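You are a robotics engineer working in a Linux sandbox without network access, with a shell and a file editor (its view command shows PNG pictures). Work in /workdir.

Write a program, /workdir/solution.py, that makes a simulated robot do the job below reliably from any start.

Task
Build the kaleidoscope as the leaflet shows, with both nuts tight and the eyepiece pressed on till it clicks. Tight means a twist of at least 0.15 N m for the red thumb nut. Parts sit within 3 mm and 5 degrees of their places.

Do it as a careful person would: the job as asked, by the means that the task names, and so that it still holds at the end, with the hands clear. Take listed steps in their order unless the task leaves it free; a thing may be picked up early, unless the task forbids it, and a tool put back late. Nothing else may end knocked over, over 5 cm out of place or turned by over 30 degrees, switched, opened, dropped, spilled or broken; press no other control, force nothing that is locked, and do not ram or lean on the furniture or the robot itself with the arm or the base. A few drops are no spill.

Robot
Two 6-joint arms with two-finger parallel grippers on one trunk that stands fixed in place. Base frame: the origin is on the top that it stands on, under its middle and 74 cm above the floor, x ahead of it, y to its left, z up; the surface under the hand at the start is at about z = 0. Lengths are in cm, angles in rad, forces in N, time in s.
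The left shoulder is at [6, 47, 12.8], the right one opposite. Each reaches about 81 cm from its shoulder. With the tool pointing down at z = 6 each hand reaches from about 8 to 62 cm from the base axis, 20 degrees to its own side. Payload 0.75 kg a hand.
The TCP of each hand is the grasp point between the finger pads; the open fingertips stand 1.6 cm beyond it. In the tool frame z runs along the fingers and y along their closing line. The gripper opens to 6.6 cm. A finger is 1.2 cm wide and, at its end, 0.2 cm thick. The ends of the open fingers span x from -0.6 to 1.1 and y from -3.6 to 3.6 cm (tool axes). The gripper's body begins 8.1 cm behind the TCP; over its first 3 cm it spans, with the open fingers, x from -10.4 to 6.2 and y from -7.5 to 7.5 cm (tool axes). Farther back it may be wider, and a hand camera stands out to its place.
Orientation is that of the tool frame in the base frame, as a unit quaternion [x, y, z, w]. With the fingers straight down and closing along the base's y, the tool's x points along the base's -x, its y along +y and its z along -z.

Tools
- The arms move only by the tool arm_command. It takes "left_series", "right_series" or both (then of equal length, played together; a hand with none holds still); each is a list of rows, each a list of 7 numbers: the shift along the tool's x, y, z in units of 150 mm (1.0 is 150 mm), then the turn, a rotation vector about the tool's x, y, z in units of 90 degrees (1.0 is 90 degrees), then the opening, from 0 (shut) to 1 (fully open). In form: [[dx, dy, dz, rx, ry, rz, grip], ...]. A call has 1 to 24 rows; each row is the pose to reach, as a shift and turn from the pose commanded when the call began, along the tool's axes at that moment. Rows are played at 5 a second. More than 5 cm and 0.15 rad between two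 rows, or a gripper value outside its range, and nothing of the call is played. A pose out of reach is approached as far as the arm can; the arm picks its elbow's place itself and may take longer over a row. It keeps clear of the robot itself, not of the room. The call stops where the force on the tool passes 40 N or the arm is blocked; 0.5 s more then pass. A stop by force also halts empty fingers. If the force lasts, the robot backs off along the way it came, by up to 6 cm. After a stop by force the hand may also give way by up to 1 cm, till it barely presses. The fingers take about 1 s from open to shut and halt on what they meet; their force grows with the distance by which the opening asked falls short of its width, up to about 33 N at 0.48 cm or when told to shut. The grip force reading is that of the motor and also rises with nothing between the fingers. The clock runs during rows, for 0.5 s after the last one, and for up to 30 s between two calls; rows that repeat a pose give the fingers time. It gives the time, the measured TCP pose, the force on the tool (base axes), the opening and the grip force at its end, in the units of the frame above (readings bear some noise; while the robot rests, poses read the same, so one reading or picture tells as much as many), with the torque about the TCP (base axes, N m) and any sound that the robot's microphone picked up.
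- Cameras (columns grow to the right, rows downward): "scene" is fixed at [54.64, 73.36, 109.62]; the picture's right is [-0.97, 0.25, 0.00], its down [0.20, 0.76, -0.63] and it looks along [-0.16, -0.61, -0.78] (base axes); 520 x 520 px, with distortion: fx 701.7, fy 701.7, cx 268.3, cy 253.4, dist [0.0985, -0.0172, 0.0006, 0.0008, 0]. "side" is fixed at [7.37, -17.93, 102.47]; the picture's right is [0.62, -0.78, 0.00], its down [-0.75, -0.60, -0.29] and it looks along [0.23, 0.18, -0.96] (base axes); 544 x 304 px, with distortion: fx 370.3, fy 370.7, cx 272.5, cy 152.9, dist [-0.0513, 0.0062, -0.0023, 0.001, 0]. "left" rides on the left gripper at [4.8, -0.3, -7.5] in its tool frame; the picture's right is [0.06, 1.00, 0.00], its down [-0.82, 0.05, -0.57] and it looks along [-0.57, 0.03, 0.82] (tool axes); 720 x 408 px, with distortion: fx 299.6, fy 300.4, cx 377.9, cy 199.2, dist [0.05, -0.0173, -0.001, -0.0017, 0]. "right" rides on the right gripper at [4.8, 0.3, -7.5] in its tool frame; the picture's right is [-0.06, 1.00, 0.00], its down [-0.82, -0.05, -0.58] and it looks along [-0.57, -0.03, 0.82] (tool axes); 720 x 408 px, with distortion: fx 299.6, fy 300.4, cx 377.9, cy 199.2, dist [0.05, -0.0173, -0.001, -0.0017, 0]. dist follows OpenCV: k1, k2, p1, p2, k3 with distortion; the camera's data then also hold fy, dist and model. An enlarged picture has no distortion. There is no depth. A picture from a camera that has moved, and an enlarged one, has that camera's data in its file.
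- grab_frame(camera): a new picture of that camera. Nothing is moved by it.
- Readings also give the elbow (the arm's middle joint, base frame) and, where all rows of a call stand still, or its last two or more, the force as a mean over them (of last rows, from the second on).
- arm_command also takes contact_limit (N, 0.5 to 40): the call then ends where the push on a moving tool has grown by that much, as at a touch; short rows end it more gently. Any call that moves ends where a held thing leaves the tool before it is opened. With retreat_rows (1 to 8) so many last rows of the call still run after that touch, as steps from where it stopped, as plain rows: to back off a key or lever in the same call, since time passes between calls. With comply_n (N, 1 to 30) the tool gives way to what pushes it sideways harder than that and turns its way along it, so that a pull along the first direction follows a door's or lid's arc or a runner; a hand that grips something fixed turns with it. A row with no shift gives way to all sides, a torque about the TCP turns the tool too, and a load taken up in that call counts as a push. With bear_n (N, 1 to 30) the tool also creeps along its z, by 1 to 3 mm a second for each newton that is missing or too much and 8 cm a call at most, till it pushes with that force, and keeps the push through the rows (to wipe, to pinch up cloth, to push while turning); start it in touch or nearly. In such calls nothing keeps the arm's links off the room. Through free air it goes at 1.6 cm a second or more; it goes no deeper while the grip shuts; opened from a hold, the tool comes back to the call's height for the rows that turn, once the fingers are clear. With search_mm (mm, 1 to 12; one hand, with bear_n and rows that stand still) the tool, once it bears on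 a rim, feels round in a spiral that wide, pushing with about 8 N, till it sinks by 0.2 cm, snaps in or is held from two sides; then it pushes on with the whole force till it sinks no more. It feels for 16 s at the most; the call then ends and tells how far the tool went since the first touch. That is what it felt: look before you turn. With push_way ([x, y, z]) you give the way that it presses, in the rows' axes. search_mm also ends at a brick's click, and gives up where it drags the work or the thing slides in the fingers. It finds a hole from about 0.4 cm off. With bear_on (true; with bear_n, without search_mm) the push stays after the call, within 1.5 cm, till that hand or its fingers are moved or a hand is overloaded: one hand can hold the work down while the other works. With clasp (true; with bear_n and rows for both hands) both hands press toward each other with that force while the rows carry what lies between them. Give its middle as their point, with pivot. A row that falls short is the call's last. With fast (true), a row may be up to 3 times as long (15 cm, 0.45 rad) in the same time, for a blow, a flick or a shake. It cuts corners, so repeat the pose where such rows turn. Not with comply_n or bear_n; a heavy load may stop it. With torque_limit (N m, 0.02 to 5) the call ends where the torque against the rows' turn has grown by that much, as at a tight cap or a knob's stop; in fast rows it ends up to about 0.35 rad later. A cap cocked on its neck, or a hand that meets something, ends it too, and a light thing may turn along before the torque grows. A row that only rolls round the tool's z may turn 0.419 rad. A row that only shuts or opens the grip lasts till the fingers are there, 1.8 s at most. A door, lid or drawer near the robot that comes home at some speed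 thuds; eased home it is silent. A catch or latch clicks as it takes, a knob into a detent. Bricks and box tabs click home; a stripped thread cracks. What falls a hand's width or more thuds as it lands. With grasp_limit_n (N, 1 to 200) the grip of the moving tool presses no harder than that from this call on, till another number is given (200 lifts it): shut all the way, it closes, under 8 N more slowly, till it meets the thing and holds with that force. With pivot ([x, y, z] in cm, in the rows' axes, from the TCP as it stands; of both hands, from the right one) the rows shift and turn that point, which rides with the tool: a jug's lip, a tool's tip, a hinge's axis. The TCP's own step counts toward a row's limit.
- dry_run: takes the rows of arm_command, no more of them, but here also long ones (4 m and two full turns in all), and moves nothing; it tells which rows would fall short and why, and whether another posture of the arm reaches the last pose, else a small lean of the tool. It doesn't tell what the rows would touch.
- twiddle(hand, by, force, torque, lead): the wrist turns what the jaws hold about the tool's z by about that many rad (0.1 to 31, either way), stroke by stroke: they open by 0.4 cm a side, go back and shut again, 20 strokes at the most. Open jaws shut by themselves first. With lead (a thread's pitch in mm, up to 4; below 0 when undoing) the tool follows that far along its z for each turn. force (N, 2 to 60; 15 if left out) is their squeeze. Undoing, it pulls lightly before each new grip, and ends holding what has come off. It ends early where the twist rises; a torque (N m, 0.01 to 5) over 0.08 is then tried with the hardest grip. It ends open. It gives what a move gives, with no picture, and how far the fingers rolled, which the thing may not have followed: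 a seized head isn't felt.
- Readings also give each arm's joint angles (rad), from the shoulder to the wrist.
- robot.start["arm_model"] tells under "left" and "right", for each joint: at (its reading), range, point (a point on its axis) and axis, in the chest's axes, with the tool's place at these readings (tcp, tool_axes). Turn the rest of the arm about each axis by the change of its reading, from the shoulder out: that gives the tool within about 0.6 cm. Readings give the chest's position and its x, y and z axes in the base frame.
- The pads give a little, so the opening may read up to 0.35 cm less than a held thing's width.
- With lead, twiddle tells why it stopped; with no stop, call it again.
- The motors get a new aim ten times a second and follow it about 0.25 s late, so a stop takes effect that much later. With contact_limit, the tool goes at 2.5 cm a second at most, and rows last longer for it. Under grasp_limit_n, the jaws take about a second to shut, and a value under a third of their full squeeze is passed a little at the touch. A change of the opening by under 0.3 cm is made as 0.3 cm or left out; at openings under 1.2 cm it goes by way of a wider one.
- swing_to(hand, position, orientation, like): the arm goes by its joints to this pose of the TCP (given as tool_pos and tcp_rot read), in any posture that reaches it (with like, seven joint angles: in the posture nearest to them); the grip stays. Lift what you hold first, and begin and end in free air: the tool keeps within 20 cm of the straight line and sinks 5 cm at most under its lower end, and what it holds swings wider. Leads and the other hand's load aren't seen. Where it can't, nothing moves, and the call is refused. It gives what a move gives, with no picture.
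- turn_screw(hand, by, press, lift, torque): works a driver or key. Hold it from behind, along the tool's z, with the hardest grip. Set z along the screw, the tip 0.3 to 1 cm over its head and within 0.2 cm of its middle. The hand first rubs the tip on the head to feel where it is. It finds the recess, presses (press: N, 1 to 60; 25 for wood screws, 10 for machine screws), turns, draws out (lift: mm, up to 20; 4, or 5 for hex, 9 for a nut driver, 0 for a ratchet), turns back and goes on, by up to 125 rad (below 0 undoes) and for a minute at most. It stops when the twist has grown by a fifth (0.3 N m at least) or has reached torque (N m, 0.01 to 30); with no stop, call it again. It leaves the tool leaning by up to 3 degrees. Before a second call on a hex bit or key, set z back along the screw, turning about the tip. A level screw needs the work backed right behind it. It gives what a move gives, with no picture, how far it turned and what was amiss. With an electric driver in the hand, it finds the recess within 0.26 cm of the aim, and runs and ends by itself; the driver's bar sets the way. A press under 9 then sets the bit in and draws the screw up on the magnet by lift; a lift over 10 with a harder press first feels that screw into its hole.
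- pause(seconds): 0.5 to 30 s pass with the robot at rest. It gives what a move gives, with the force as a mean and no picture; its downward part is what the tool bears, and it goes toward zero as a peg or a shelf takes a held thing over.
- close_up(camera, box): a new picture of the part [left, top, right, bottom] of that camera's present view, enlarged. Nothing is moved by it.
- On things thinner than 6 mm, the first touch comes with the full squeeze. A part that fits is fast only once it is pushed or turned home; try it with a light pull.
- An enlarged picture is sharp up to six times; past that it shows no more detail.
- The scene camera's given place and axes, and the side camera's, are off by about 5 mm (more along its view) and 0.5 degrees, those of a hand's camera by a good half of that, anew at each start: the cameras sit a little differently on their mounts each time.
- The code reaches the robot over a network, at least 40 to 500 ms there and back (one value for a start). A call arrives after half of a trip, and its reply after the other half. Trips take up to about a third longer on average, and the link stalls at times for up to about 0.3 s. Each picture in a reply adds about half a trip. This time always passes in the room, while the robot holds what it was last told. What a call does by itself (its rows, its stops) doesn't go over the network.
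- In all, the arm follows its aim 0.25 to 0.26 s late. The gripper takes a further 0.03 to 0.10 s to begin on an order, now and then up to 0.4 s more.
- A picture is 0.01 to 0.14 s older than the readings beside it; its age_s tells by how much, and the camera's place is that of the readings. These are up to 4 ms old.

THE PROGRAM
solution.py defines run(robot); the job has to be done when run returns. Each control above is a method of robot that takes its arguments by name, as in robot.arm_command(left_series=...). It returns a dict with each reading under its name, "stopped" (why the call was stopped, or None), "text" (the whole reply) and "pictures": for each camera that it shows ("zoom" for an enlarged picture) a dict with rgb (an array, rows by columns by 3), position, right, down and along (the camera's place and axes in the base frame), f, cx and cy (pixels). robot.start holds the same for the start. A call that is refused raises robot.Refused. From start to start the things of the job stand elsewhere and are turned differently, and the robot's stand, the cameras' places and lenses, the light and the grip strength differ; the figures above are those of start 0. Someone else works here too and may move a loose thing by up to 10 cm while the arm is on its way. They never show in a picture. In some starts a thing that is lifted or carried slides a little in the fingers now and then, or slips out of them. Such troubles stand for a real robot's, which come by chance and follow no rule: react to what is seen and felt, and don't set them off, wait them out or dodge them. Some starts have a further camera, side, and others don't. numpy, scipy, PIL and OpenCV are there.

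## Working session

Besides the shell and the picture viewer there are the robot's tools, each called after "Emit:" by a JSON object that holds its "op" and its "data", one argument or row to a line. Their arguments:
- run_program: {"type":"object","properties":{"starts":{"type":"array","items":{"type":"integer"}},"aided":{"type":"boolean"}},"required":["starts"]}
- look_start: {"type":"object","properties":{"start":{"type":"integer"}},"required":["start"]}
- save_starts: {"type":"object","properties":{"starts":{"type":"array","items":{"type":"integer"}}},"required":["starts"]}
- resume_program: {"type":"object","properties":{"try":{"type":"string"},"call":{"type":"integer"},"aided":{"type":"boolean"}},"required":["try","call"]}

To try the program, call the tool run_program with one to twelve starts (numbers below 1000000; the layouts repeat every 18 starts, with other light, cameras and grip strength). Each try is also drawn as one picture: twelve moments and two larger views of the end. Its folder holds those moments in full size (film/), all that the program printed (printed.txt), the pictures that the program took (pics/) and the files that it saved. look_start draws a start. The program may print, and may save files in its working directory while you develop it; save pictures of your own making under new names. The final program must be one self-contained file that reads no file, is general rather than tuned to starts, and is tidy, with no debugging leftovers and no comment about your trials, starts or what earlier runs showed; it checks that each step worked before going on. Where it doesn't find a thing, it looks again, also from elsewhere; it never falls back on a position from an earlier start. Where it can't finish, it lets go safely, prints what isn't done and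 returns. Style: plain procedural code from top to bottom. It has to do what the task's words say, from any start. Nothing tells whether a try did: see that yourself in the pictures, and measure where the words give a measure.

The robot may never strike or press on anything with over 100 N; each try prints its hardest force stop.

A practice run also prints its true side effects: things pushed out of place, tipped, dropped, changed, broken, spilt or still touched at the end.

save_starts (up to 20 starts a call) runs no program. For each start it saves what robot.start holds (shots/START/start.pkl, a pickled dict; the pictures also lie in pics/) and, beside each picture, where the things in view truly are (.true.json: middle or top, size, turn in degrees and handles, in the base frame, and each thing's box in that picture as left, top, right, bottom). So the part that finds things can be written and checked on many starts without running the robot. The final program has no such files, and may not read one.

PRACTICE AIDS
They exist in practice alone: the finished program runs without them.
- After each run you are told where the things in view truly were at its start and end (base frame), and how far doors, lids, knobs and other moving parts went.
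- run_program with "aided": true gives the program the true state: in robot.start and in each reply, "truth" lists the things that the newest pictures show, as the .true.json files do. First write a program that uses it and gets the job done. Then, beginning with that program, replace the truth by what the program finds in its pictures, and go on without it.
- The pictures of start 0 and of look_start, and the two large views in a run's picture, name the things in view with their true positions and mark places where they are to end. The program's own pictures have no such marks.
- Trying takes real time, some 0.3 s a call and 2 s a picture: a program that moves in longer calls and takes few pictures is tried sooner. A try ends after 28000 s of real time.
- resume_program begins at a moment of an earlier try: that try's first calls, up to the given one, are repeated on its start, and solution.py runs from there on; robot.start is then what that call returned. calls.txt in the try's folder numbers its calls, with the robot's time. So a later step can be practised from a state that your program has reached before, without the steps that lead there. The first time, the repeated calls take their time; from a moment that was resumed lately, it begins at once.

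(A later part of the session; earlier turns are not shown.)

```bash
cd /workdir && cat src/60_plan.py
```

```text
# ---------------------------------------------------------------- keeping clear of things

LIFT, HIGH = 3.5, 13.0
BACK = frame(None, [0, 0, -4.0])


def points_of(job, name):
    return apply(job.poses[name], job.shapes[name].cloud)


def ground_at(job, points, margin=0.0):
    on_board = (np.abs(apply(inv(job.poses["board"]), points)[..., :2]) < np.array([25, 30]) + margin).all(-1)
    return np.where(on_board, BOARD_TOP, 0.0)


def obstacles(job, hand, name=None, pose=None):
    """Points on all that this hand has to keep clear of, with the part called name at the given pose."""
    poses = {**job.poses, name: pose}
    arm, neighbour = job.arms[hand], job.arms[other(hand)]
    bodies = [(job.shapes[n], poses[n]) for n in poses if n in job.shapes and (n != arm.load or n == name)]
    bodies += arm_bodies(neighbour, neighbour.joints, neighbour.gap) + arm_bodies(arm, arm.joints, arm.gap)[3:] + [TRUNK]
    return cKDTree(np.vstack([apply(T, shape.cloud) for shape, T in bodies]))


def clearances(job, tree, shape, T, enough, floor=0.0):
    """How far each solid of a body is from the obstacles, the ground, the height floor and a wall behind the board, up to enough."""
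    rooms, back, wall = [], inv(T), job.poses["board"][0] @ [25, 0, 0, 1]
    for solid in shape.solids:
        corners = apply(T, solid.corners)
        room = min(enough, wall - corners[:, 0].max())
        if corners[:, 2].min() - enough < max(BOARD_TOP, floor):
            room = min(room, (corners[:, 2] - np.maximum(ground_at(job, corners, 0.4), floor)).min())
        near = tree.query_ball_point(apply(T, solid.middle), solid.radius + enough, return_sorted=False)
        if near:
            room = min(room, (apply(back, tree.data[near]) @ solid.planes[:, :3].T + solid.planes[:, 3]).max(1).min())
        rooms.append(room)
    return np.array(rooms)


def room_at(job, hand, tree, q, enough, floor=0.0):
    arm = job.arms[hand]
    T = true_pose(arm, q)
    room = clearances(job, tree, hand_shape(round(max(arm.gap, arm.opening), 1)), T, enough, floor).min()
    return min(room, clearances(job, tree, job.shapes[arm.load], T @ arm.load_pose, enough).min()) if arm.load else room


def raised(arm, T, height):
    q = readings_for(arm, shifted(T, UP * height))
    return q + max(0.25 - q[2], 0) * np.array([0, -0.5, 1, 0, -0.5, 0])


def travel(job, hand, goal, margin=1.6):
    """Goes to a pose by a free way: low with a load, else over all that may stand unseen. Tells whether it got there."""
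    arm = job.arms[hand]
    regain_command(job, hand)
    tree, first, last = obstacles(job, hand), arm.joints, readings_for(arm, goal)
    near_first, near_last = (room_at(job, hand, tree, q, margin) - 0.3 for q in (first, last))
    rises = sorted(product((0, 3, 7, 12, 18), (0, 3, 7, 12, 18), (0, 0.25, 0.6)), key=lambda r: r[0] + 0.8 * r[1] + 30 * r[2])
    wishes = [(margin, HIGH)] * (not arm.load and size((goal - job.poses[hand])[:2, 3]) > 4) + [(margin, 0), (margin / 2.5, 0)]
    for (wanted, floor), (rise, descent, arch) in product(wishes, rises):
        a, b = raised(arm, job.poses[hand], rise), raised(arm, goal, descent)
        if rise * (np.abs(a - first).max() > 1.2) or descent * (np.abs(b - last).max() > 1.2):
            continue
        top = (a + b) / 2 - [0, arch, 0, 0, 0, 0]
        across = joint_line(a, top) + joint_line(top, b) if arch else joint_line(a, b)
        up = joint_line(first, a) + [a] if rise else []
        down = [b] + joint_line(b, last) if descent else []
        legs = (([a] + across[::-1], wanted, floor), (up, near_first, 0), (down, near_last, 0))
        if all(room_at(job, hand, tree, q, wanted, low) >= min(needed, wanted) for leg, needed, low in legs for q in leg):
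            return not follow(job, hand, up + across + down)["stopped"]
    return False


# ---------------------------------------------------------------- choosing grips

def new_grip(pose, width, cost, spares=(1.7, 0.8), least=0.15):
    """The tool's pose in a part's frame, the width gripped, the spare openings to choose from and the least room for a finger."""
    return SimpleNamespace(pose=pose, width=width, cost=cost, spares=spares, least=least)


def grips(name):
    """The firm grips of a part, and the awkward ones, by its very top or from end to end, that get it out of a tight place."""
    spec, firm, awkward = PARTS[name], [], []
    leans = range(-45, 46, 15) if "wheel" in name or name == "arm" else range(-150, 151, 15)
    for side, lean in product((0, 180) if name == "arm" else (0,), leans):
        R = tool_turn(side * DEG, lean * DEG)
        T = frame(R, [spec.hold_x, 0, spec.holds[abs(lean) > 90]] - R @ PAD)
        firm.append(new_grip(T, spec.width, abs(lean) / 60))
        if lean % 90 == 0:
            back = 0.6 if spec.thread and lean == 0 else 0.25
            awkward.append(new_grip(T @ frame(None, -UP * back), spec.width, 4, (0.8, 0.35), -0.2))
    if name in SMALL and name != "eyepiece":
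        for sign in (-1, 1):
            R = np.array([[0, 0, 1], [sign, 0, 0], [0, sign, 0]])
            awkward.append(new_grip(frame(R, UP * 0.9 - R @ PAD), 1.85, 2))
    return firm, awkward


def presses(height):
    """How the lowest edges of the fingertips can stand at this height on a part's axis, in the form of its grips."""
    result = []
    for lean in range(-45, 46, 15):
        R = tool_turn(0, lean * DEG)
        T = frame(R, UP * height - R @ [0.4 + 0.5 * np.sign(lean), 0, TIP])
        result.append(new_grip(T, 2.0, abs(lean) / 20, (0,)))
    return result


def crowding(job, tree, grip, opening, stations):
    """The cost of what is near the hand at these poses; the fingers may come nearer than the rest of it."""
    shape = hand_shape(opening)
    fingers = np.isin(np.arange(len(shape.solids)), (0, 2))
    rooms = np.full(len(fingers), 1.5)
    for T in stations:
        rooms = np.minimum(rooms, clearances(job, tree, shape, T, 1.5))
        if (rooms < np.where(fingers, grip.least, 0.25)).any():
            return np.inf
    return np.where(fingers, 0.25 * np.maximum(1 / (rooms + 0.15 - grip.least) - 1.6, 0), 1 / rooms.clip(0.2) - 1 / 1.5).sum()


def ways_to_hold(job, name, pose, rise, choice):
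    """For each hand and grip that can hold a part at this pose: the best spin about the part's axis, opening and cost.

    The more tries with this part have failed, the more chance has a say, so that the next try differs.
    """
    ways = {}
    for hand, arm in job.arms.items():
        tree = obstacles(job, hand, name, pose)
        for k, grip in enumerate(choice):
            options = []
            for spin in [0.0] if name == "arm" else np.arange(24) * 15 * DEG:
                T = pose @ frame(turn_z(spin)) @ grip.pose
                cameras = apply(T, [[6.2, 0, -7], [-9.4, 0, -10]])
                if T[2, 2] < 0.05 and abs(T[2, 1]) < 0.6 and cameras[:, 2].min() > 0.5:
                    stations = [T, T @ BACK, shifted(T, UP * rise)]
                    postures = [joints_for(arm, S) for S in stations]
                    if np.ptp(postures, axis=0).max() < 1:
                        low_over_table = any(point[2] < 4 and ground_at(job, point) == 0 for point in cameras)
                        cost = max(strain(arm, q) for q in postures) + 2 * abs(T[2, 1]) + 2 * low_over_table
                        cost += job.rng.uniform(0, 0.4 * job.failures)
                        stations += [shifted(T, UP * rise * share) for share in (0.25, 0.6)]
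                        options += [(cost + 0.7 * n, spin, spare, stations) for n, spare in enumerate(grip.spares)]
            best = np.inf
            for cost, spin, spare, stations in sorted(options, key=lambda option: option[0]):
                if cost < best - 0.2:
                    opening = min(round(grip.width + spare, 1), FULL_GAP)
                    cost += crowding(job, tree, grip, opening, stations)
                    if cost < best:
                        best, ways[hand, k] = cost, SimpleNamespace(cost=cost, spin=spin, opening=opening, grip=grip)
    return ways


def way_as_held(job, hand, pose, rise):
    """How a hand can have its load at this pose, just as it holds it now; None if it can't, or if the load has slipped out."""
    arm = job.arms[hand]
    held = new_grip(inv(arm.load_pose), arm.load_width, 0, least=0)
    return ways_to_hold(job, arm.load, pose, rise, [held]).get((hand, 0)) if grips_it(job, hand) else None


def best_move(picks, stops):
    """The cheapest way to take a part in one grip from where it is to one of the stops."""
    moves = [SimpleNamespace(cost=pick.cost + pick.grip.cost + stop.ways[key].cost + stop.to_go, hand=key[0], place=stop.place,
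                             grip=frame(turn_z(pick.spin)) @ pick.grip.pose, spin=stop.ways[key].spin - pick.spin,
                             width=pick.grip.width, opening=pick.opening, release=stop.ways[key].opening)
             for stop in stops for key, pick in picks.items() if key in stop.ways]
    return min(moves, key=lambda move: move.cost, default=None)


def free_spots(job, name, count):
    """Level places for a part, on the board or before it, clear of all else and handy for both arms."""
    cells = grid([30, 0, 0], [20, 30], 2.0).reshape(-1, 3)
    cells = cells[np.abs(apply(inv(job.poses["board"]), cells)[:, 1]) < 26]
    radius = np.linalg.norm(job.shapes[name].cloud[:, :2], axis=1).max()
    radius = max(radius, job.shapes[name].cloud[:, 2].max() / 2) + 1.5
    cells[:, 2] = ground_at(job, cells, radius)
    cells = cells[cells[:, 2] == ground_at(job, cells, -radius)]
    things = np.vstack([points_of(job, n) for n in job.poses if n in job.shapes and n != name] + [TRUNK[0].cloud])
    room = cKDTree(things[things[:, 2] < 14, :2]).query(cells[:, :2])[0] - radius
    farthest = np.max([np.linalg.norm((cells - arm.shoulder)[:, :2], axis=1) for arm in job.arms.values()], axis=0)
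    merit = np.where(room > 0, np.minimum(room, 6) - 0.4 * np.maximum(farthest - 54, 0) + cells[:, 2], -np.inf)
    spots = []
    while len(spots) < count and merit.max() > -np.inf:
        spots.append(cells[merit.argmax()])
        merit[np.linalg.norm(cells - spots[-1], axis=1) < 10] = -np.inf
    return spots


def spare_places(job, name):
    """Groups of poses in which a part can be left for a while: upright, lying and upside down."""
    spots, cloud = free_spots(job, name, 5), job.shapes[name].cloud
    radius, height = np.linalg.norm(cloud[:, :2], axis=1).max(), cloud[:, 2].max()
    upright = [frame(turn_z(k * np.pi / 2), spot) for spot in spots for k in range(4 if name == "arm" else 1)]
    lying = [[frame(turn_z(k * np.pi / 4) @ turn_y(np.pi / 2), spot + UP * radius) @ frame(None, -UP * height / 2) for k in range(8)]
             for spot in spots[:3]]
    upside_down = [frame(turn_y(np.pi), spot + UP * height) for spot in spots]
    return [upright] if "wheel" in name or name == "arm" else [upright, *lying, upside_down]


def seat_of(job, name):
    return job.poses[PARTS[name].host] @ PARTS[name].seat


def lift_for(job, name):
    """How far a part has to go straight up to come free."""
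    x, y, height = (inv(seat_of(job, name)) @ job.poses[name])[:3, 3]
    return max(LIFT, PARTS[name].entry + 1.7 - height) if np.hypot(x, y) < 1 else LIFT


def plan_move(job, name, tight=False):
    """The next move of a part: to its seat if one grip does that, else to a place from where it can be taken further."""
    spec, (firm, awkward) = PARTS[name], grips(name)
    choice = firm + awkward * tight
    picks = ways_to_hold(job, name, job.poses[name], lift_for(job, name), choice)
    puts = ways_to_hold(job, name, shifted(seat_of(job, name), UP * spec.short), spec.entry + 1.5, firm)
    stops = [SimpleNamespace(place=None, ways=puts, to_go=0.0)]
    move = best_move(picks, stops)
    if picks and puts and (not move or move.cost > 6):
        for places in spare_places(job, name):
            for place in places:
                ways = ways_to_hold(job, name, place, LIFT, choice)
                onward = best_move(ways, stops)
                if onward:
                    stops.append(SimpleNamespace(place=place, ways=ways, to_go=onward.cost + 1))
            move = best_move(picks, stops)
            if move and move.cost < 10:
                break
    return move if move or tight else plan_move(job, name, True)
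```

```bash
cd /workdir && cat src/00_head.py src/25_shapes.py src/40_arm.py
```

```text
"""Builds the kaleidoscope in the order of its leaflet.

Every part has a small solid model whose edges are fitted to the pictures. The hand that works and
the hand that watches are fitted together with the parts, so each move is a measured difference.
Lengths are in cm, angles in rad, poses are 4 x 4 matrices in the base frame.
"""
from functools import lru_cache
from itertools import product
from types import SimpleNamespace

import cv2
import numpy as np
from scipy.spatial import ConvexHull, cKDTree
from scipy.spatial.transform import Rotation

HANDS = ("left", "right")
UP = np.array([0.0, 0.0, 1.0])
DEG = np.pi / 180

DARK, WALNUT, BRASS, RED, BLUE, ORANGE, FELT, PAPER = range(8)
TIP, FULL_GAP, BOARD_TOP = 1.55, 6.61, 1.0
PAD = np.array([0.4, 0, 1.1])
HOLDERS = ((2.4, 1.59, 3.2, (0, 8.0)), (2.7, 1.9, 2.95, (-3.5, -24.5)))


@lru_cache
def hand_shape(gap):
    """The gripper in its tool frame, with the finger edges that its own camera sees."""
    shape = new_shape()
    for side in (-1, 1):
        def corner(back, near, outer):
            return [0.91 + 0.195 * back if near else -0.11 - 0.355 * back,
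                    side * (gap / 2 + (0.11 + 0.44 * back if outer else 0.097 * back)), TIP - back]
        inner, outer, near, far = [0, -side, -0.1], [0, side, 0.44], [1, 0, 0.2], [-1, 0, 0.36]
        add_line(shape, corner(0, 1, 0), corner(0, 0, 0), inner, UP)
        add_line(shape, corner(0, 1, 1), corner(3.3, 1, 1), near, outer)
        add_line(shape, corner(0, 0, 0), corner(4.5, 0, 0), far, inner)
        add_line(shape, corner(0, 1, 0), corner(3, 1, 0), near, inner)
        wedge = [corner(back, n, o) for back in (0, 5) for n in (0, 1) for o in (0, 1)]
        add_solid(shape, np.array(wedge + [corner(7, 0, 0), [-2.6, side * (gap / 2 + 2.35), TIP - 7]]))
        root = [[x, side * (gap / 2 + y), z] for x, z in ((2.0, -3.7), (2.55, -4.9), (2.5, -5.6), (2.25, -8.2), (-2.2, -8.2), (-2.9, -5.6))
                for y in (0.097 * (TIP - z), 2.35)]
        add_solid(shape, np.array(root))
    for low, high in (([-2.3, -7.5, -10.8], [2.3, 7.5, -8.0]), ([-3.2, -3.6, -22], [3.2, 3.6, -10.8]), ([2.3, -1.4, -9.8], [6.2, 1.4, -7.0])):
        add_solid(shape, box_corners(low, high))
    add_solid(shape, np.array([[x, y, z] for y in (-2.4, 2.4) for x, z in ((-9.4, -10), (-10.7, -12.5), (-7.5, -14.5), (-3, -14), (-3, -12))]))
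    shape.cloud = np.vstack([((solid.corners + solid.corners[:, None]) / 2)[np.triu_indices(len(solid.corners))] for solid in shape.solids])
    return shape


@lru_cache
def bar_shape(half_width, length):
    shape = new_shape()
    add_box(shape, [-half_width, -half_width, 0], [half_width, half_width, length], None, spacing=2.5)
    return shape


def foot_shape():
    shape = new_shape()
    add_box(shape, [-9.8, -6.5, 0.28], [9.8, 6.5, 2.6], WALNUT)
    add_circle(shape, 1.96, 2.6, [0, 1], [-1, 0], (0.2, 0))
    add_lathe(shape, [(0.29, 2.6), (0.29, 9.24), (0.19, 9.34), (0, 9.34)], BRASS, (-4.02, 0), unseen=(1,))
    add_lathe(shape, [(1.6, 2.6), (1.6, 3.01), (1.09, 3.31), (1.09, 8.83)], BRASS, (6.8, 0))
    add_box(shape, [2.81, -1.385, 8.83], [8.27, 1.385, 9.2], BRASS)
    add_box(shape, [6.227, -0.573, 9.2], [7.373, 0.573, 10.4], BRASS, floor=False)
    add_lathe(shape, [(0.3, 10.4), (0.3, 11.47), (0.2, 11.57), (0, 11.57)], BRASS, (6.8, 0), unseen=(1,))
    return shape


def lathe_shape(profile, stuff, unseen=()):
    shape = new_shape()
    add_lathe(shape, profile, stuff, unseen=unseen)
    return shape


def wheel_shape(stuff):
    shape = lathe_shape([(0, 0), (5.68, 0), (5.68, 0.38), (5.62, 0.45), (1.0, 0.45)], stuff, unseen=(1, 2))
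    add_lathe(shape, [(1.0, 0.45), (1.0, 2.0), (0.4, 2.0), (0.33, 1.9)], BRASS)
    add_circle(shape, 1.0, 0.45, [0, 1], [1, 0])
    return shape


def mirror_shape():
    shape = lathe_shape([(0, 0), (1.8, 0), (1.9, 0.1), (1.9, 1.78), (1.8, 1.9), (0, 1.9)], BRASS, unseen=(1,))
    add_circle(shape, 1.65, 1.9, [0, 1], [0, 1])
    return shape


def arm_shape():
    shape = new_shape()
    add_box(shape, [-5.6, -2.6, 0.03], [5.6, 2.6, 1.39], WALNUT)
    add_circle(shape, 1.85, 1.39, [0, 1], [-1, 0], (-3.0, 0))
    for quarter in range(4):
        R = turn_z(quarter * np.pi / 2)
        add_line(shape, R @ [0.64, -0.64, 1.39] + [3.6, 0, 0], R @ [0.64, 0.64, 1.39] + [3.6, 0, 0], UP, -R[:, 0])
    return shape


def prism_shape():
    shape = lathe_shape([(0, 9.9), (1.43, 9.9), (1.43, 11.25), (0, 11.25)], DARK)
    add_lathe(shape, [(0, 0), (1.43, 0), (1.43, 1.35), (0, 1.35)], DARK)
    corners = ring_points(1.42, 0, 3)
    for a, b, c in zip(corners, np.roll(corners, -1, 0), np.roll(corners, -2, 0)):
        add_line(shape, a + UP * 1.35, a + UP * 9.9, -c, -b)
        add_line(shape, a + UP * 11.78, b + UP * 11.78, UP, -c)
    add_solid(shape, np.vstack([corners, corners + UP * 11.78]))
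    shape.cloud = np.vstack([shape.cloud] + [ring_points(1.42, z, 6) for z in np.arange(1.8, 12, 0.7)])
    return shape


def slab_shape():
    shape = new_shape()
    add_box(shape, [-25, -30, 0], [25, 30, BOARD_TOP], FELT, floor=False, spacing=5)
    return shape


def board_shape():
    """The board with its two holder rings; x runs away from the robot."""
    shape = new_shape()
    shape.edges = slab_shape().edges
    for outer, inner, top, at in HOLDERS:
        add_circle(shape, outer, top, [1, 0], [0, 1], at)
        rims = [ring_points(radius, z, 40, at) for radius in (outer, inner) for z in (1.2, 2.2, top)]
        shape.cloud = np.vstack([shape.cloud] + rims)
        for k in range(0, 40, 4):
            add_solid(shape, np.vstack([rim[[k, k - 4]] for rim in rims]))
    return shape


def leaflet_shape():
    """The leaflet that leans on the far half of the board, in the board's frame."""
    shape = new_shape()
    low, high, face = np.array([5.05, 0, 1.1]), np.array([19.1, 0, 27.5]), [-0.88, 0, 0.47]
    across = np.array([0, 21.0, 0])
    for side in (-1, 1):
        add_line(shape, low + side * across, high + side * across, face, [1, side, -0.5])
    add_line(shape, low - across, low + across, face, [0.4, 0, -1])
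    add_line(shape, high - across, high + across, face, [1, 0, 0])
    add_solid(shape, np.array([end + side * across for end in (low, high, [24.4, 0, 1.1]) for side in (-1, 1)]), PAPER)
    shape.cloud = np.array([a + (high - a) * share + side * across for a in (low, np.array([24.4, 0, 1.1]))
                            for share in np.linspace(0, 1, 26) for side in np.linspace(-1, 1, 30 if a is low else 4)])
    return shape


def all_shapes():
    nut = lathe_shape([(0, 0), (0.7, 0), (0.7, 0.55), (1.2, 0.55), (1.2, 1.58), (1.085, 1.8), (0, 1.8)], RED)
    return {
        "board": board_shape(), "leaflet": leaflet_shape(), "foot": foot_shape(),
        "mirror": mirror_shape(), "arm": arm_shape(), "prism": prism_shape(),
        "blue wheel": wheel_shape(BLUE), "orange wheel": wheel_shape(ORANGE), "axle nut": nut, "post nut": nut,
        "spacer": lathe_shape([(0.33, 0.08), (0.41, 0), (0.9, 0), (0.9, 1.8), (0.41, 1.8), (0.33, 1.72)], DARK),
        "eyepiece": lathe_shape([(0, 0), (2.15, 0), (2.15, 1.6), (1.8, 2.3), (0.45, 2.3), (0.45, 2.0)], DARK),
        "tube": lathe_shape([(0, 0), (1.66, 0), (1.77, 0.1), (1.77, 3.2), (2.19, 3.2), (2.19, 3.8), (1.79, 3.8), (1.79, 10.8),
                             (1.6, 10.8), (1.5, 10.6)], BRASS, unseen=(1,))}


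def part(stuff, host, x, z, entry, width, holds, hold_x=0.0, short=0.0, leeway=(0.4, 0.03), thread=0.0):
    """A part's seat lies at x, z in its host. It meets the host entry above the seat and is let go short of it.

    It is gripped across width at hold_x, at one height from above and another from below. Seated, it may lean and
    shift by leeway. A nut has the length thread left to go when it first stands on its screw.
    """
    return SimpleNamespace(stuff=stuff, host=host, seat=frame(None, [x, 0, z]), entry=entry, width=width, holds=holds,
                           hold_x=hold_x, short=short, leeway=leeway, thread=thread)


PARTS = {
    "spacer": part(DARK, "foot", -4.02, 2.6, 6.74, 1.8, (1.0, 0.8), short=0.15),
    "mirror": part(BRASS, "foot", 0.2, 1.9, 0.7, 3.8, (1.45, 0.5), short=0.15),
    "blue wheel": part(BLUE, "foot", -4.02, 4.4, 4.94, 2.0, (1.35, 1.35), leeway=(1.0, 0.03)),
    "orange wheel": part(ORANGE, "foot", -4.02, 6.4, 2.94, 2.0, (1.35, 1.35), leeway=(1.0, 0.03)),
    "axle nut": part(RED, "foot", -4.02, 8.45, 0.9, 2.4, (1.15, 0.95), short=0.47, thread=0.6),
    "arm": part(WALNUT, "foot", 3.2, 9.2, 1.2, 5.2, (0.75, 0.75), hold_x=3.3, leeway=((0.4, 0.4, 2.0), 0.04)),
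    "post nut": part(RED, "foot", 6.8, 10.62, 0.95, 2.4, (1.15, 0.95), short=0.47, thread=0.6),
    "tube": part(BRASS, "arm", -3.0, -1.8, 3.2, 3.56, (5.8, 5.8), leeway=(0.5, 0.06)),
    "prism": part(DARK, "tube", 0, 0.3, 10.5, 2.86, (10.9, 0.6), short=1.15, leeway=(0.5, 0.05)),
    "eyepiece": part(DARK, "tube", 0, 10.8, 1.3, 4.3, (1.1, 0.9), short=0.1)}
SMALL = ("spacer", "mirror", "axle nut", "post nut", "eyepiece")
ROUND = SMALL + ("blue wheel", "orange wheel", "tube")
FINDING_ORDER = ("orange wheel", "blue wheel", "arm", "tube", "axle nut", "post nut", "eyepiece", "prism", "spacer", "mirror")

# ---------------------------------------------------------------- the arms

SOFTNESS = np.array([0.1, 0.095, 0.118, 1.0, 1.3, 1.3]) * DEG
TRUNK = (bar_shape(4, 60), np.eye(4))


def turn_z(a):
    c, s = np.cos(a), np.sin(a)
    return np.array([[c, -s, 0], [s, c, 0], [0, 0, 1]])


def turn_y(a):
    c, s = np.cos(a), np.sin(a)
    return np.array([[c, 0, s], [0, 1, 0], [-s, 0, c]])


def joints_for(arm, T):
    """Waist, shoulder, elbow, forearm roll, wrist pitch and wrist roll for a tool pose, elbow up."""
    to_wrist = T[:3, 3] - T[:3, 2] * arm.lengths[2] - arm.shoulder
    upper, fore = arm.lengths[:2]
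    bend = np.arccos(np.clip((to_wrist @ to_wrist - upper ** 2 - fore ** 2) / (2 * upper * fore), -1, 1))
    waist = heading_of(to_wrist)
    pitch = np.arctan2(size(to_wrist[:2]), to_wrist[2]) - np.arctan2(fore * np.sin(bend), upper + fore * np.cos(bend))
    W = (turn_z(waist) @ turn_y(pitch + bend)).T @ T[:3, :3]
    return np.array([waist, pitch, bend, np.arctan2(W[1, 2], W[0, 2]), np.arccos(np.clip(W[2, 2], -1, 1)), np.arctan2(W[2, 1], -W[2, 0])])


def links_at(arm, q):
    """The elbow, the wrist, the six joint axes and the tool pose."""
    waist = turn_z(q[0])
    fore = waist @ turn_y(q[1] + q[2])
    rolled = fore @ turn_z(q[3])
    R = rolled @ turn_y(q[4]) @ turn_z(q[5])
    elbow = arm.shoulder + (waist @ turn_y(q[1]))[:, 2] * arm.lengths[0]
    wrist = elbow + fore[:, 2] * arm.lengths[1]
    axes = np.array([UP, waist[:, 1], waist[:, 1], fore[:, 2], rolled[:, 1], R[:, 2]])
    return elbow, wrist, axes, frame(R, wrist + R[:, 2] * arm.lengths[2])


def new_arm(start, hand):
    model = start["arm_model"][hand]
    chest = frame(np.array(start["chest axes"]).T, start["chest position"])
    points = apply(chest, np.array(model["point"])[[1, 3, 5]].tolist() + [model["tcp"]])
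    arm = SimpleNamespace(hand=hand, shoulder=points[0], lengths=np.linalg.norm(np.diff(points, axis=0), axis=1))
    q = joints_for(arm, frame(chest[:3, :3] @ np.array(model["tool_axes"]).T, points[3]))
    moving = [0, 1, 3, 4, 5, 6]
    signs = np.sign((links_at(arm, q)[2] * (np.array(model["axis"])[moving] @ chest[:3, :3].T)).sum(1))
    arm.limits = np.sort(q[:, None] + signs[:, None] * (np.array(model["range"]) - np.array(model["at"])[:, None])[moving], axis=1)
    arm.errors, arm.drift, arm.load, arm.load_pose = np.zeros(18), np.zeros(6), None, None
    arm.command, arm.command_known, arm.opening = read_pose(start, hand), False, FULL_GAP
    arm.read_mount = inv(arm.command) @ camera_pose(start["pictures"][hand])
    return arm


def strain(arm, q):
    """How awkward a posture is: infinite at the ends of the joints, at full stretch and with a straight wrist."""
    room = min((q - arm.limits[:, 0]).min(), (arm.limits[:, 1] - q).min())
    if room < 0.15 or q[2] < 0.33 or q[4] < 0.3 or abs(q[3]) > 2:
        return np.inf
    return 0.3 / q[2] + 0.3 / q[4] + 0.3 * abs(q[3]) + 0.1 * abs(q[5]) + 0.05 / room


def arm_bodies(arm, q, gap):
    """The hand, the forearm, the upper arm and the stand as (shape, pose) pairs."""
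    elbow, wrist = links_at(arm, q + arm.errors[:6])[:2]
    bodies = [(hand_shape(round(gap, 1)), true_pose(arm, q))]
    ground = arm.shoulder * [1, 1, 0]
    for start, end, half_width in ((wrist, elbow, 3.5), (arm.shoulder, elbow, 3), (ground, arm.shoulder, 6.5), (ground, ground + UP, 9.5)):
        bodies.append((bar_shape(half_width, round(size(end - start))), frame(turn_between(UP, end - start), start)))
    return bodies


def joint_slopes(arm, q):
    """How the tool turns and shifts, in its own axes, with each joint."""
    elbow, wrist, axes, T = links_at(arm, q)
    pivots = np.array([arm.shoulder, arm.shoulder, elbow, wrist, wrist, wrist])
    return np.vstack([T[:3, :3].T @ axes.T, T[:3, :3].T @ np.cross(axes, T[:3, 3] - pivots).T])


def joint_loads(arm, q):
    """The torque (N m) that the arm's own weight puts on each joint."""
    elbow, wrist, axes, T = links_at(arm, q)
    pivots = np.array([arm.shoulder, arm.shoulder, elbow, wrist, wrist, wrist])
    weights = 0.01 * np.array([[7.8, 7.2, 7.8]] * 2 + [[0, 7.2, 7.8]] + [[0, 0, 7.8]] * 3)
    middles = np.array([(arm.shoulder + 2 * elbow) / 3, elbow + 0.55 * (wrist - elbow), apply(T, [-1, 0, -11])])
    levers = weights @ middles - weights.sum(1)[:, None] * pivots
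    return axes[:, 1] * levers[:, 0] - axes[:, 0] * levers[:, 1]


def sag_and_play(arm, q):
    """Where each joint rests against its command, and how far friction lets it stay to either side of that."""
    loads = joint_loads(arm, q)
    sag = np.array([0, 0.33, 0, 0, -0.1, 0]) * DEG + SOFTNESS * [0, 1, 1, 1, 1, 0] * loads
    slack = np.array([0.14, 0, 0, 0.12, 0.16, 0.13]) + np.array([0, 0.105, 0.085, 0, 0, 0]) * np.abs(loads)
    return sag, slack * DEG


def joint_errors(arm, q):
    return arm.errors[:6] + np.array([0, 0.01, 0.18, -0.4, -0.3, 0]) * DEG * joint_loads(arm, q)


def true_pose(arm, q):
    """Where the tool truly is at these joint readings. The errors are those of joints, tool and shoulder."""
    T = shifted(links_at(arm, q + joint_errors(arm, q))[3], -arm.shoulder)
    return shifted(small_pose(arm.errors[12:]) @ T @ small_pose(arm.errors[6:12]), arm.shoulder)


def readings_for(arm, T):
    T = inv(small_pose(arm.errors[12:])) @ shifted(T, -arm.shoulder) @ inv(small_pose(arm.errors[6:12]))
    q = joints_for(arm, shifted(T, arm.shoulder))
    return q - joint_errors(arm, q)
```

```bash
cd /workdir && cat src/50_look.py src/55_find.py
```

```text
# ---------------------------------------------------------------- pictures

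def camera_pose(picture):
    u, _, vt = np.linalg.svd(np.stack([picture["right"], picture["down"], picture["along"]], 1))
    return frame(u @ vt, picture["position"])


def view_of(job, camera, picture):
    if camera in HANDS:
        set_reading(job, camera, camera_pose(picture) @ inv(job.arms[camera].read_mount))
    blockers = [body for arm in job.arms.values() for body in arm_bodies(arm, arm.joints, arm.gap)] + [TRUNK]
    return make_view(picture, camera, job.mounts[camera], blockers)


def full_view(job, camera):
    return view_of(job, camera, job.robot.grab_frame(camera=camera)["pictures"][camera])


def raw_pixels(job, camera, points):
    """Where points lie in a camera's own, distorted picture."""
    lens = job.robot.start["pictures"][camera]
    in_camera = apply(inv(job.poses[camera] @ job.mounts[camera]), points)
    rays = np.clip(in_camera[:, :2] / np.maximum(in_camera[:, 2:], 0.1), -1.3, 1.3)
    k1, k2 = lens.get("dist", (0, 0))[:2]
    square = (rays ** 2).sum(1, keepdims=True)
    return rays * (1 + k1 * square + k2 * square ** 2) * lens["f"] + [lens["cx"], lens["cy"]]


def close_view(job, camera, points, margin):
    """An enlarged picture that holds these points, with a margin (cm) round them."""
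    limit = np.array(job.robot.start["pictures"][camera]["rgb"].shape[1::-1])
    pixels = np.clip(raw_pixels(job, camera, (np.asarray(points)[:, None] + box_corners([-margin] * 3, [margin] * 3)).reshape(-1, 3)), 0, limit)
    half = limit * np.clip((np.ptp(pixels, axis=0) / limit).max(), 1 / 6, 1) / 2
    middle = np.clip((pixels.min(0) + pixels.max(0)) / 2, half, limit - half)
    box = np.concatenate([middle - half, middle + half]).round().astype(int).tolist()
    return view_of(job, camera, job.robot.close_up(camera=camera, box=box)["pictures"]["zoom"])


def looking_pose(job, hand, target, heading, elevation, distance, cant=0.0):
    """The tool pose from which the hand's camera has the target in the middle of its picture."""
    along = turn_z(heading) @ [np.cos(elevation), 0, -np.sin(elevation)]
    right = turn_z(heading) @ [0, 1, 0]
    R = np.stack([right, np.cross(along, right), along], 1) @ turn_z(cant)
    return frame(R, target - along * distance) @ inv(job.mounts[hand])


# ---------------------------------------------------------------- calibration

POSE_NOISE = np.diag([0.12 * DEG] * 3 + [0.04] * 3) ** 2


def fit_mount(job, hand):
    """Finds where the hand's camera truly sits, from the edges of its own fingers."""
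    view = full_view(job, hand)
    view.holder, view.mount, view.blockers = "camera", np.eye(4), []
    poses, shapes = {"camera": job.mounts[hand], hand: np.eye(4)}, {hand: hand_shape(job.arms[hand].gap)}
    ties = [tie("camera", hand, job.mounts[hand], 0.35, [0.2, 0.2, 0.4])]
    poses["camera"] = shifted(poses["camera"], -best_shift(view, hand, poses, shapes, 0.8)[0])
    fit = adjust(poses, shapes, [(view, hand)], ties)
    if match(fit, hand)[0] > 0.5:
        job.mounts[hand] = fit.poses["camera"]
    return match(fit, hand)[0]


def calibration_slopes(job, hand, q):
    """How a sighting of the foot changes with both arms' errors and with the foot's pose."""
    arm, slopes, first = job.arms[hand], np.zeros((6, 42)), 18 * HANDS.index(hand)
    back = inv(true_pose(arm, q))
    by_joints = adjoint(inv(small_pose(arm.errors[6:12]))) @ joint_slopes(arm, q + joint_errors(arm, q))
    slopes[:, first:first + 18] = np.hstack([by_joints, np.eye(6), adjoint(back @ frame(None, arm.shoulder))])
    slopes[:, 36:] = -adjoint(back @ job.poses["foot"])
    return slopes


def calibrate(job, records, expected):
    """Fits the arms' errors and the foot's pose to sightings of it; gives the normal matrix and the misfits."""
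    of_arm = np.concatenate([np.array([1.2, 0.5, 1.2, 3, 2, 3]) * DEG, [0.25 * DEG] * 3, [0.08] * 3, [0.3 * DEG] * 3, [0.3, 0.3, 0.2]])
    prior = np.concatenate([of_arm, of_arm, [0.01 * DEG, 0.01 * DEG, 3 * DEG, 1.5, 1.5, 0.01]]) ** -2.0
    misfits = np.zeros(len(records))
    for _ in range(5):
        foot = job.poses["foot"]
        normal = np.diag(prior)
        right = -prior * np.concatenate([job.arms[hand].errors for hand in HANDS] + [pose_error(inv(expected) @ foot)])
        for k, (hand, q, hand_in_foot, weight) in enumerate(records):
            slopes = calibration_slopes(job, hand, q)
            error = pose_error(inv(true_pose(job.arms[hand], q)) @ foot @ hand_in_foot)
            misfits[k] = np.sqrt(error @ weight @ error)
            normal += slopes.T @ weight @ slopes
            right += slopes.T @ weight @ error
        step = np.linalg.solve(normal, right)
        job.arms["left"].errors += step[:18]
        job.arms["right"].errors += step[18:36]
        job.poses["foot"] = foot @ small_pose(step[36:])
    for hand, arm in job.arms.items():
        job.poses[hand] = true_pose(arm, arm.joints)
    return normal, misfits


def foot_record(job, hand, radius):
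    """Measures where the hand is against the foot, which may be radius off its expected place; None if it isn't seen."""
    view = close_view(job, hand, points_of(job, "foot")[::20], 0.75 * radius)
    camera, fits = job.poses[hand] @ view.mount, []
    for angle in (0, -2, 2):
        foot = camera @ frame(turn_z(angle * radius * DEG)) @ inv(camera) @ job.poses["foot"]
        poses = {**job.poses, "foot": shifted(foot, best_shift(view, "foot", {**job.poses, "foot": foot}, job.shapes, radius)[0])}
        ties = [tie("foot", "base", poses["foot"], 3, 2)]
        fits.append(adjust(adjust(poses, job.shapes, [(view, "foot")], ties, 0.7).poses, job.shapes, [(view, "foot")], ties, 0.15))
    fit = max(fits, key=lambda f: match(f, "foot")[0])
    if match(fit, "foot")[0] < CLEAR:
        return None
    hand_in_foot = inv(fit.poses["foot"]) @ job.poses[hand]
    carry = adjoint(inv(hand_in_foot))
    return hand, job.arms[hand].joints, hand_in_foot, np.linalg.inv(2 * carry @ fit.covariance @ carry.T + POSE_NOISE)


# ---------------------------------------------------------------- finding things

def grid(middle, half, pitch):
    """Rows and columns of points in a level plane."""
    x, y = np.broadcast_to(half, 2)
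    return np.mgrid[-x:x:pitch, -y:y:pitch, 0:1][..., 0].transpose(1, 2, 0) + middle


def covered(view, bodies, stuffs=None):
    """The pixels of a still view that these bodies cover, or only their solids of the given stuffs."""
    mask = np.zeros((view.height, view.width), np.uint8)
    for shape, T in bodies:
        to_camera = inv(view.mount) @ T
        for solid in shape.solids:
            corners = apply(to_camera, solid.corners)
            front, back = corners[corners[:, 2] > 1][:, None], corners[corners[:, 2] <= 1]
            if len(front) and (stuffs is None or solid.stuff in stuffs) and (solid.planes @ inv(to_camera)[:, 3]).max() > 0:
                cuts = front + (back - front) * (1 - front[..., 2:]) / (back[:, 2:] - front[..., 2:])
                outline = project(view, np.vstack([front[:, 0], cuts.reshape(-1, 3)]))
                cv2.fillConvexPoly(mask, cv2.convexHull(outline.round().astype(np.int32)), 1)
    return mask


def sampled(view, image, points):
    """The values of an image at points in space (rows by columns of them); zero outside the picture."""
    back = inv(view.mount).astype(np.float32)
    in_camera = points.astype(np.float32) @ back[:3, :3].T + back[:3, 3]
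    return cv2.remap(image, project(view, in_camera).astype(np.float32), None, cv2.INTER_LINEAR)


def balance(job, view, whole):
    """Scales a still view's colours so that the felt, the least warm large surface before the robot, is grey."""
    spots, free = grid(MIDDLE + UP, 30, 1.5), view.free
    if "board" in job.poses:
        spots = apply(job.poses["board"], grid([-10, 0, BOARD_TOP], [14, 29], 1.0))
        free = free * (1 - covered(view, [(job.shapes["leaflet"], job.poses["leaflet"])]))
    colours = sampled(view, view.image, spots)[sampled(view, free, spots) > 0.99]
    colours = colours[(colours.min(1) > 60) & (colours[:, 0] > 0.87 * colours[:, 2])]
    if whole and len(colours) > 100:
        order = np.argsort(colours[:, 0] / colours[:, 2])
        job.greys[view.camera] = np.median(colours[order[len(order) // 10:len(order) // 3]], axis=0)
    view.image *= FELT_LEVEL / job.greys.get(view.camera, FELT_LEVEL)


def stuff_maps(job, views, sought, stuff):
    """For each view: the likeness to a stuff and the weight of each pixel. Known things that look alike don't count."""
    known = [(job.shapes[n], job.poses[n]) for n in job.poses if n in job.shapes and n not in sought]
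    maps = []
    for view in views:
        taken = covered(view, known, (stuff, PAPER, ORANGE))
        weight = view.free * (1 - cv2.dilate(taken, np.ones((5, 5))))
        maps.append(np.dstack([likeness(view.image, stuff) * weight, weight]))
    return maps


def evidence(views, maps, points):
    """The mean likeness of points in space, over the views that show them."""
    sums = sum(sampled(view, values, points) for view, values in zip(views, maps))
    return sums[..., 0] / (sums[..., 1] + 1.5)


def shell_points(shape, stuff, rng):
    """Points in bands inside and outside the solids of this stuff, with weights that make a contrast of the two."""
    solids = [solid for solid in shape.solids if solid.stuff == stuff]
    corners = np.vstack([solid.corners for solid in solids])
    extent = np.ptp(corners, axis=0)
    band, flat = max(0.1 * extent[0], 0.7), extent[2] < 0.25 * extent[0]
    margin = band * np.array([1, 1, not flat])
    points = rng.uniform(corners.min(0) - margin, corners.max(0) + margin, (6000, 3))
    sides = [solid.planes[np.abs(solid.planes[:, 2]) < (0.99 if flat else 2)] for solid in solids]
    depth = np.min([(points @ planes[:, :3].T + planes[:, 3]).max(1) for planes in sides], axis=0)
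    inner, outer = points[(depth < 0) & (depth > -band)][:150], points[(depth > 0) & (depth < band)][:150]
    return np.vstack([inner, outer]), np.concatenate([np.full(len(inner), 1 / len(inner)), np.full(len(outer), -1 / len(outer))])


def resting_turns(name):
    if name in ("board", "foot", "arm"):
        return [turn_z(heading * DEG) for heading in (range(-45, 46, 5) if name == "board" else range(0, 360, 10))]
    lying = [turn_z(heading * DEG) @ turn_y(np.pi / 2) for heading in range(0, 360, 45 if name in SMALL else 15)]
    return [np.eye(3)] if "wheel" in name else [np.eye(3), turn_y(np.pi)] + lying


def rough_poses(job, views, maps, name, shell, cells, pitch, lifts):
    """Tries a body in each of its resting turns on each cell of a grid, and gives the best of these poses."""
    shape, (points, weights) = job.shapes[name], shell
    ground = ground_at(job, cells) if name in PARTS else np.full(cells.shape[:2], BOARD_TOP * (name == "foot"))
    reach = int(np.linalg.norm(points, axis=1).max() / pitch) + 2
    layers, found = {}, []
    for R, lift in product(resting_turns(name), lifts):
        height = lift - (shape.cloud @ R[2]).min() * (name in PARTS)
        score = np.zeros(cells.shape[:2], np.float32)
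        for (i, j, k), weight in zip(np.round((points @ R.T + UP * height) / pitch).astype(int), weights):
            if k not in layers:
                layers[k] = np.pad(evidence(views, maps, cells + (ground + k * pitch)[..., None] * UP), reach, mode="edge")
            score += weight * layers[k][reach + i:reach + i + score.shape[0], reach + j:reach + j + score.shape[1]]
        peaks = np.argwhere((score == cv2.dilate(score, np.ones((7, 7)))) & (score > 0.03))
        found += [(score[i, j], frame(R, cells[i, j] + UP * (ground[i, j] + height))) for i, j in peaks]
    return sorted(found, key=lambda item: -item[0])


def middle_of(job, name, T):
    return apply(T, UP * job.shapes[name].cloud[:, 2].max() / 2)


def fit_loose(job, views, name, T):
    """Fits a loose part's edges to still views, each of which may be a little off. Gives the pose, the match and the length seen."""
    views = [SimpleNamespace(**{**vars(view), "holder": k}) for k, view in enumerate(views)]
    about = frame(T[:3, :3].T, middle_of(job, name, np.eye(4)))
    ties = [tie(name, "base", T, [12, 12, 20], [0.6, 0.6, 0.3], about)] + [tie(view.holder, "base", np.eye(4), 0.01, 0.08) for view in views]
    poses = {**job.poses, name: T, **{view.holder: np.eye(4) for view in views}}
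    fit = adjust(poses, job.shapes, [(view, name) for view in views], ties, 0.35)
    return (fit.poses[name], *match(fit, name))


def best_views(views, point, count):
    """The views that show a point largest."""
    scales = [view.f / size(point - view.mount[:3, 3]) * sampled(view, view.free, point[None, None])[0, 0] for view in views]
    return [views[k] for k in np.argsort(scales)[::-1][:count] if scales[k] > 0]


def find_fixture(job, views, name):
    """Finds the foot, with all that is seated on it, or the board with its leaflet. Tells whether it is clearly seen."""
    if name == "board":
        shape, stuff, slack, riders = slab_shape(), FELT, 2.5, {"leaflet": np.eye(4)}
    else:
        shape, stuff, slack = job.shapes[name], WALNUT, 0.8
        riders = {n: inv(job.poses[name]) @ job.poses[n] for n in job.seats}
    maps = stuff_maps(job, views, [name, *riders], stuff)
    rough = rough_poses(job, views, maps, name, shell_points(shape, stuff, job.rng), grid(MIDDLE, 70, 1.0), 1.0, [0])
    best, found = CLEAR, None
    for T in [T for _, T in rough[:16]] + [job.poses[n] for n in job.poses if n == name]:
        poses = {**job.poses, name: T, **{n: T @ relative for n, relative in riders.items()}}
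        ties = [tie(name, "base", T, [0.1, 0.1, 6], [3, 3, 0.1])] + [tie(n, name, relative, 0.3, 0.1) for n, relative in riders.items()]
        fit = adjust(poses, job.shapes, [(view, n) for view in best_views(views, T[:3, 3], 5) for n in (name, *riders)], ties, slack)
        score = np.mean([match(fit, n)[0] for n in (name, *riders) if n in ("board", "leaflet", "foot")])
        if score > best:
            best, found = score, levelled(fit.poses[name], T[2, 3])
    if found is not None:
        job.poses.update({name: found, **{n: found @ relative for n, relative in riders.items()}})
    return found is not None


def likely_places(job, views, name, cells, lifts):
    """The poses in which a part suits the colours and edges of these views best, one for each place, the best first."""
    stuff = PARTS[name].stuff
    rough = rough_poses(job, views, stuff_maps(job, views, [name], stuff), name, shell_points(job.shapes[name], stuff, job.rng),
                        cells, 0.5, lifts)
    if name == "prism":
        rough.insert(0, (0.4, job.poses["board"] @ frame(None, [*HOLDERS[0][3], BOARD_TOP])))
    places = []
    while rough and len(places) < 8:
        point = middle_of(job, name, rough[0][1])
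        near = [size(middle_of(job, name, T) - point) < 2.5 for _, T in rough]
        here, rough = [r for r, n in zip(rough, near) if n], [r for r, n in zip(rough, near) if not n]
        showing = best_views(views, point, 6)
        fit = max((fit_loose(job, showing, name, T) for _, T in here[:3]), key=lambda f: f[1])
        places.append((here[0][0] * (fit[1] - 0.35) * min(len(showing), 5), fit[0]))
    return [T for merit, T in sorted(places, key=lambda place: -place[0]) if merit > 0]


def best_pose(job, views, name, T):
    """Tries a part in all the turns that it can have about this pose. Gives the best pose and its match."""
    if name in SMALL:
        turns = resting_turns(name) + [turn_z(k * np.pi / 2) @ turn_y(0.45) for k in range(4)]
    elif "wheel" in name:
        turns = [T[:3, :3], np.eye(3)] + [turn_z(k * np.pi / 2) @ turn_y(0.15) for k in range(4)]
    else:
        flip = turn_z(np.pi) if name == "arm" else turn_y(np.pi)
        turns = [T[:3, :3] @ R @ turn_z(k * 30 * DEG) for R in (np.eye(3), flip) for k in range(4 if name == "prism" else 1)]
    starts = [frame(R, middle_of(job, name, T) - middle_of(job, name, frame(R))) for R in turns]
    for count in (3, 1):
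        fits = sorted((fit_loose(job, views, name, start) for start in starts), key=lambda fit: (0.4 - fit[1]) * fit[2])
        starts = [fit[0] for fit in fits[:count]]
    return fits[0][0], fits[0][1] * min(fits[0][2] / 20, 1)
```

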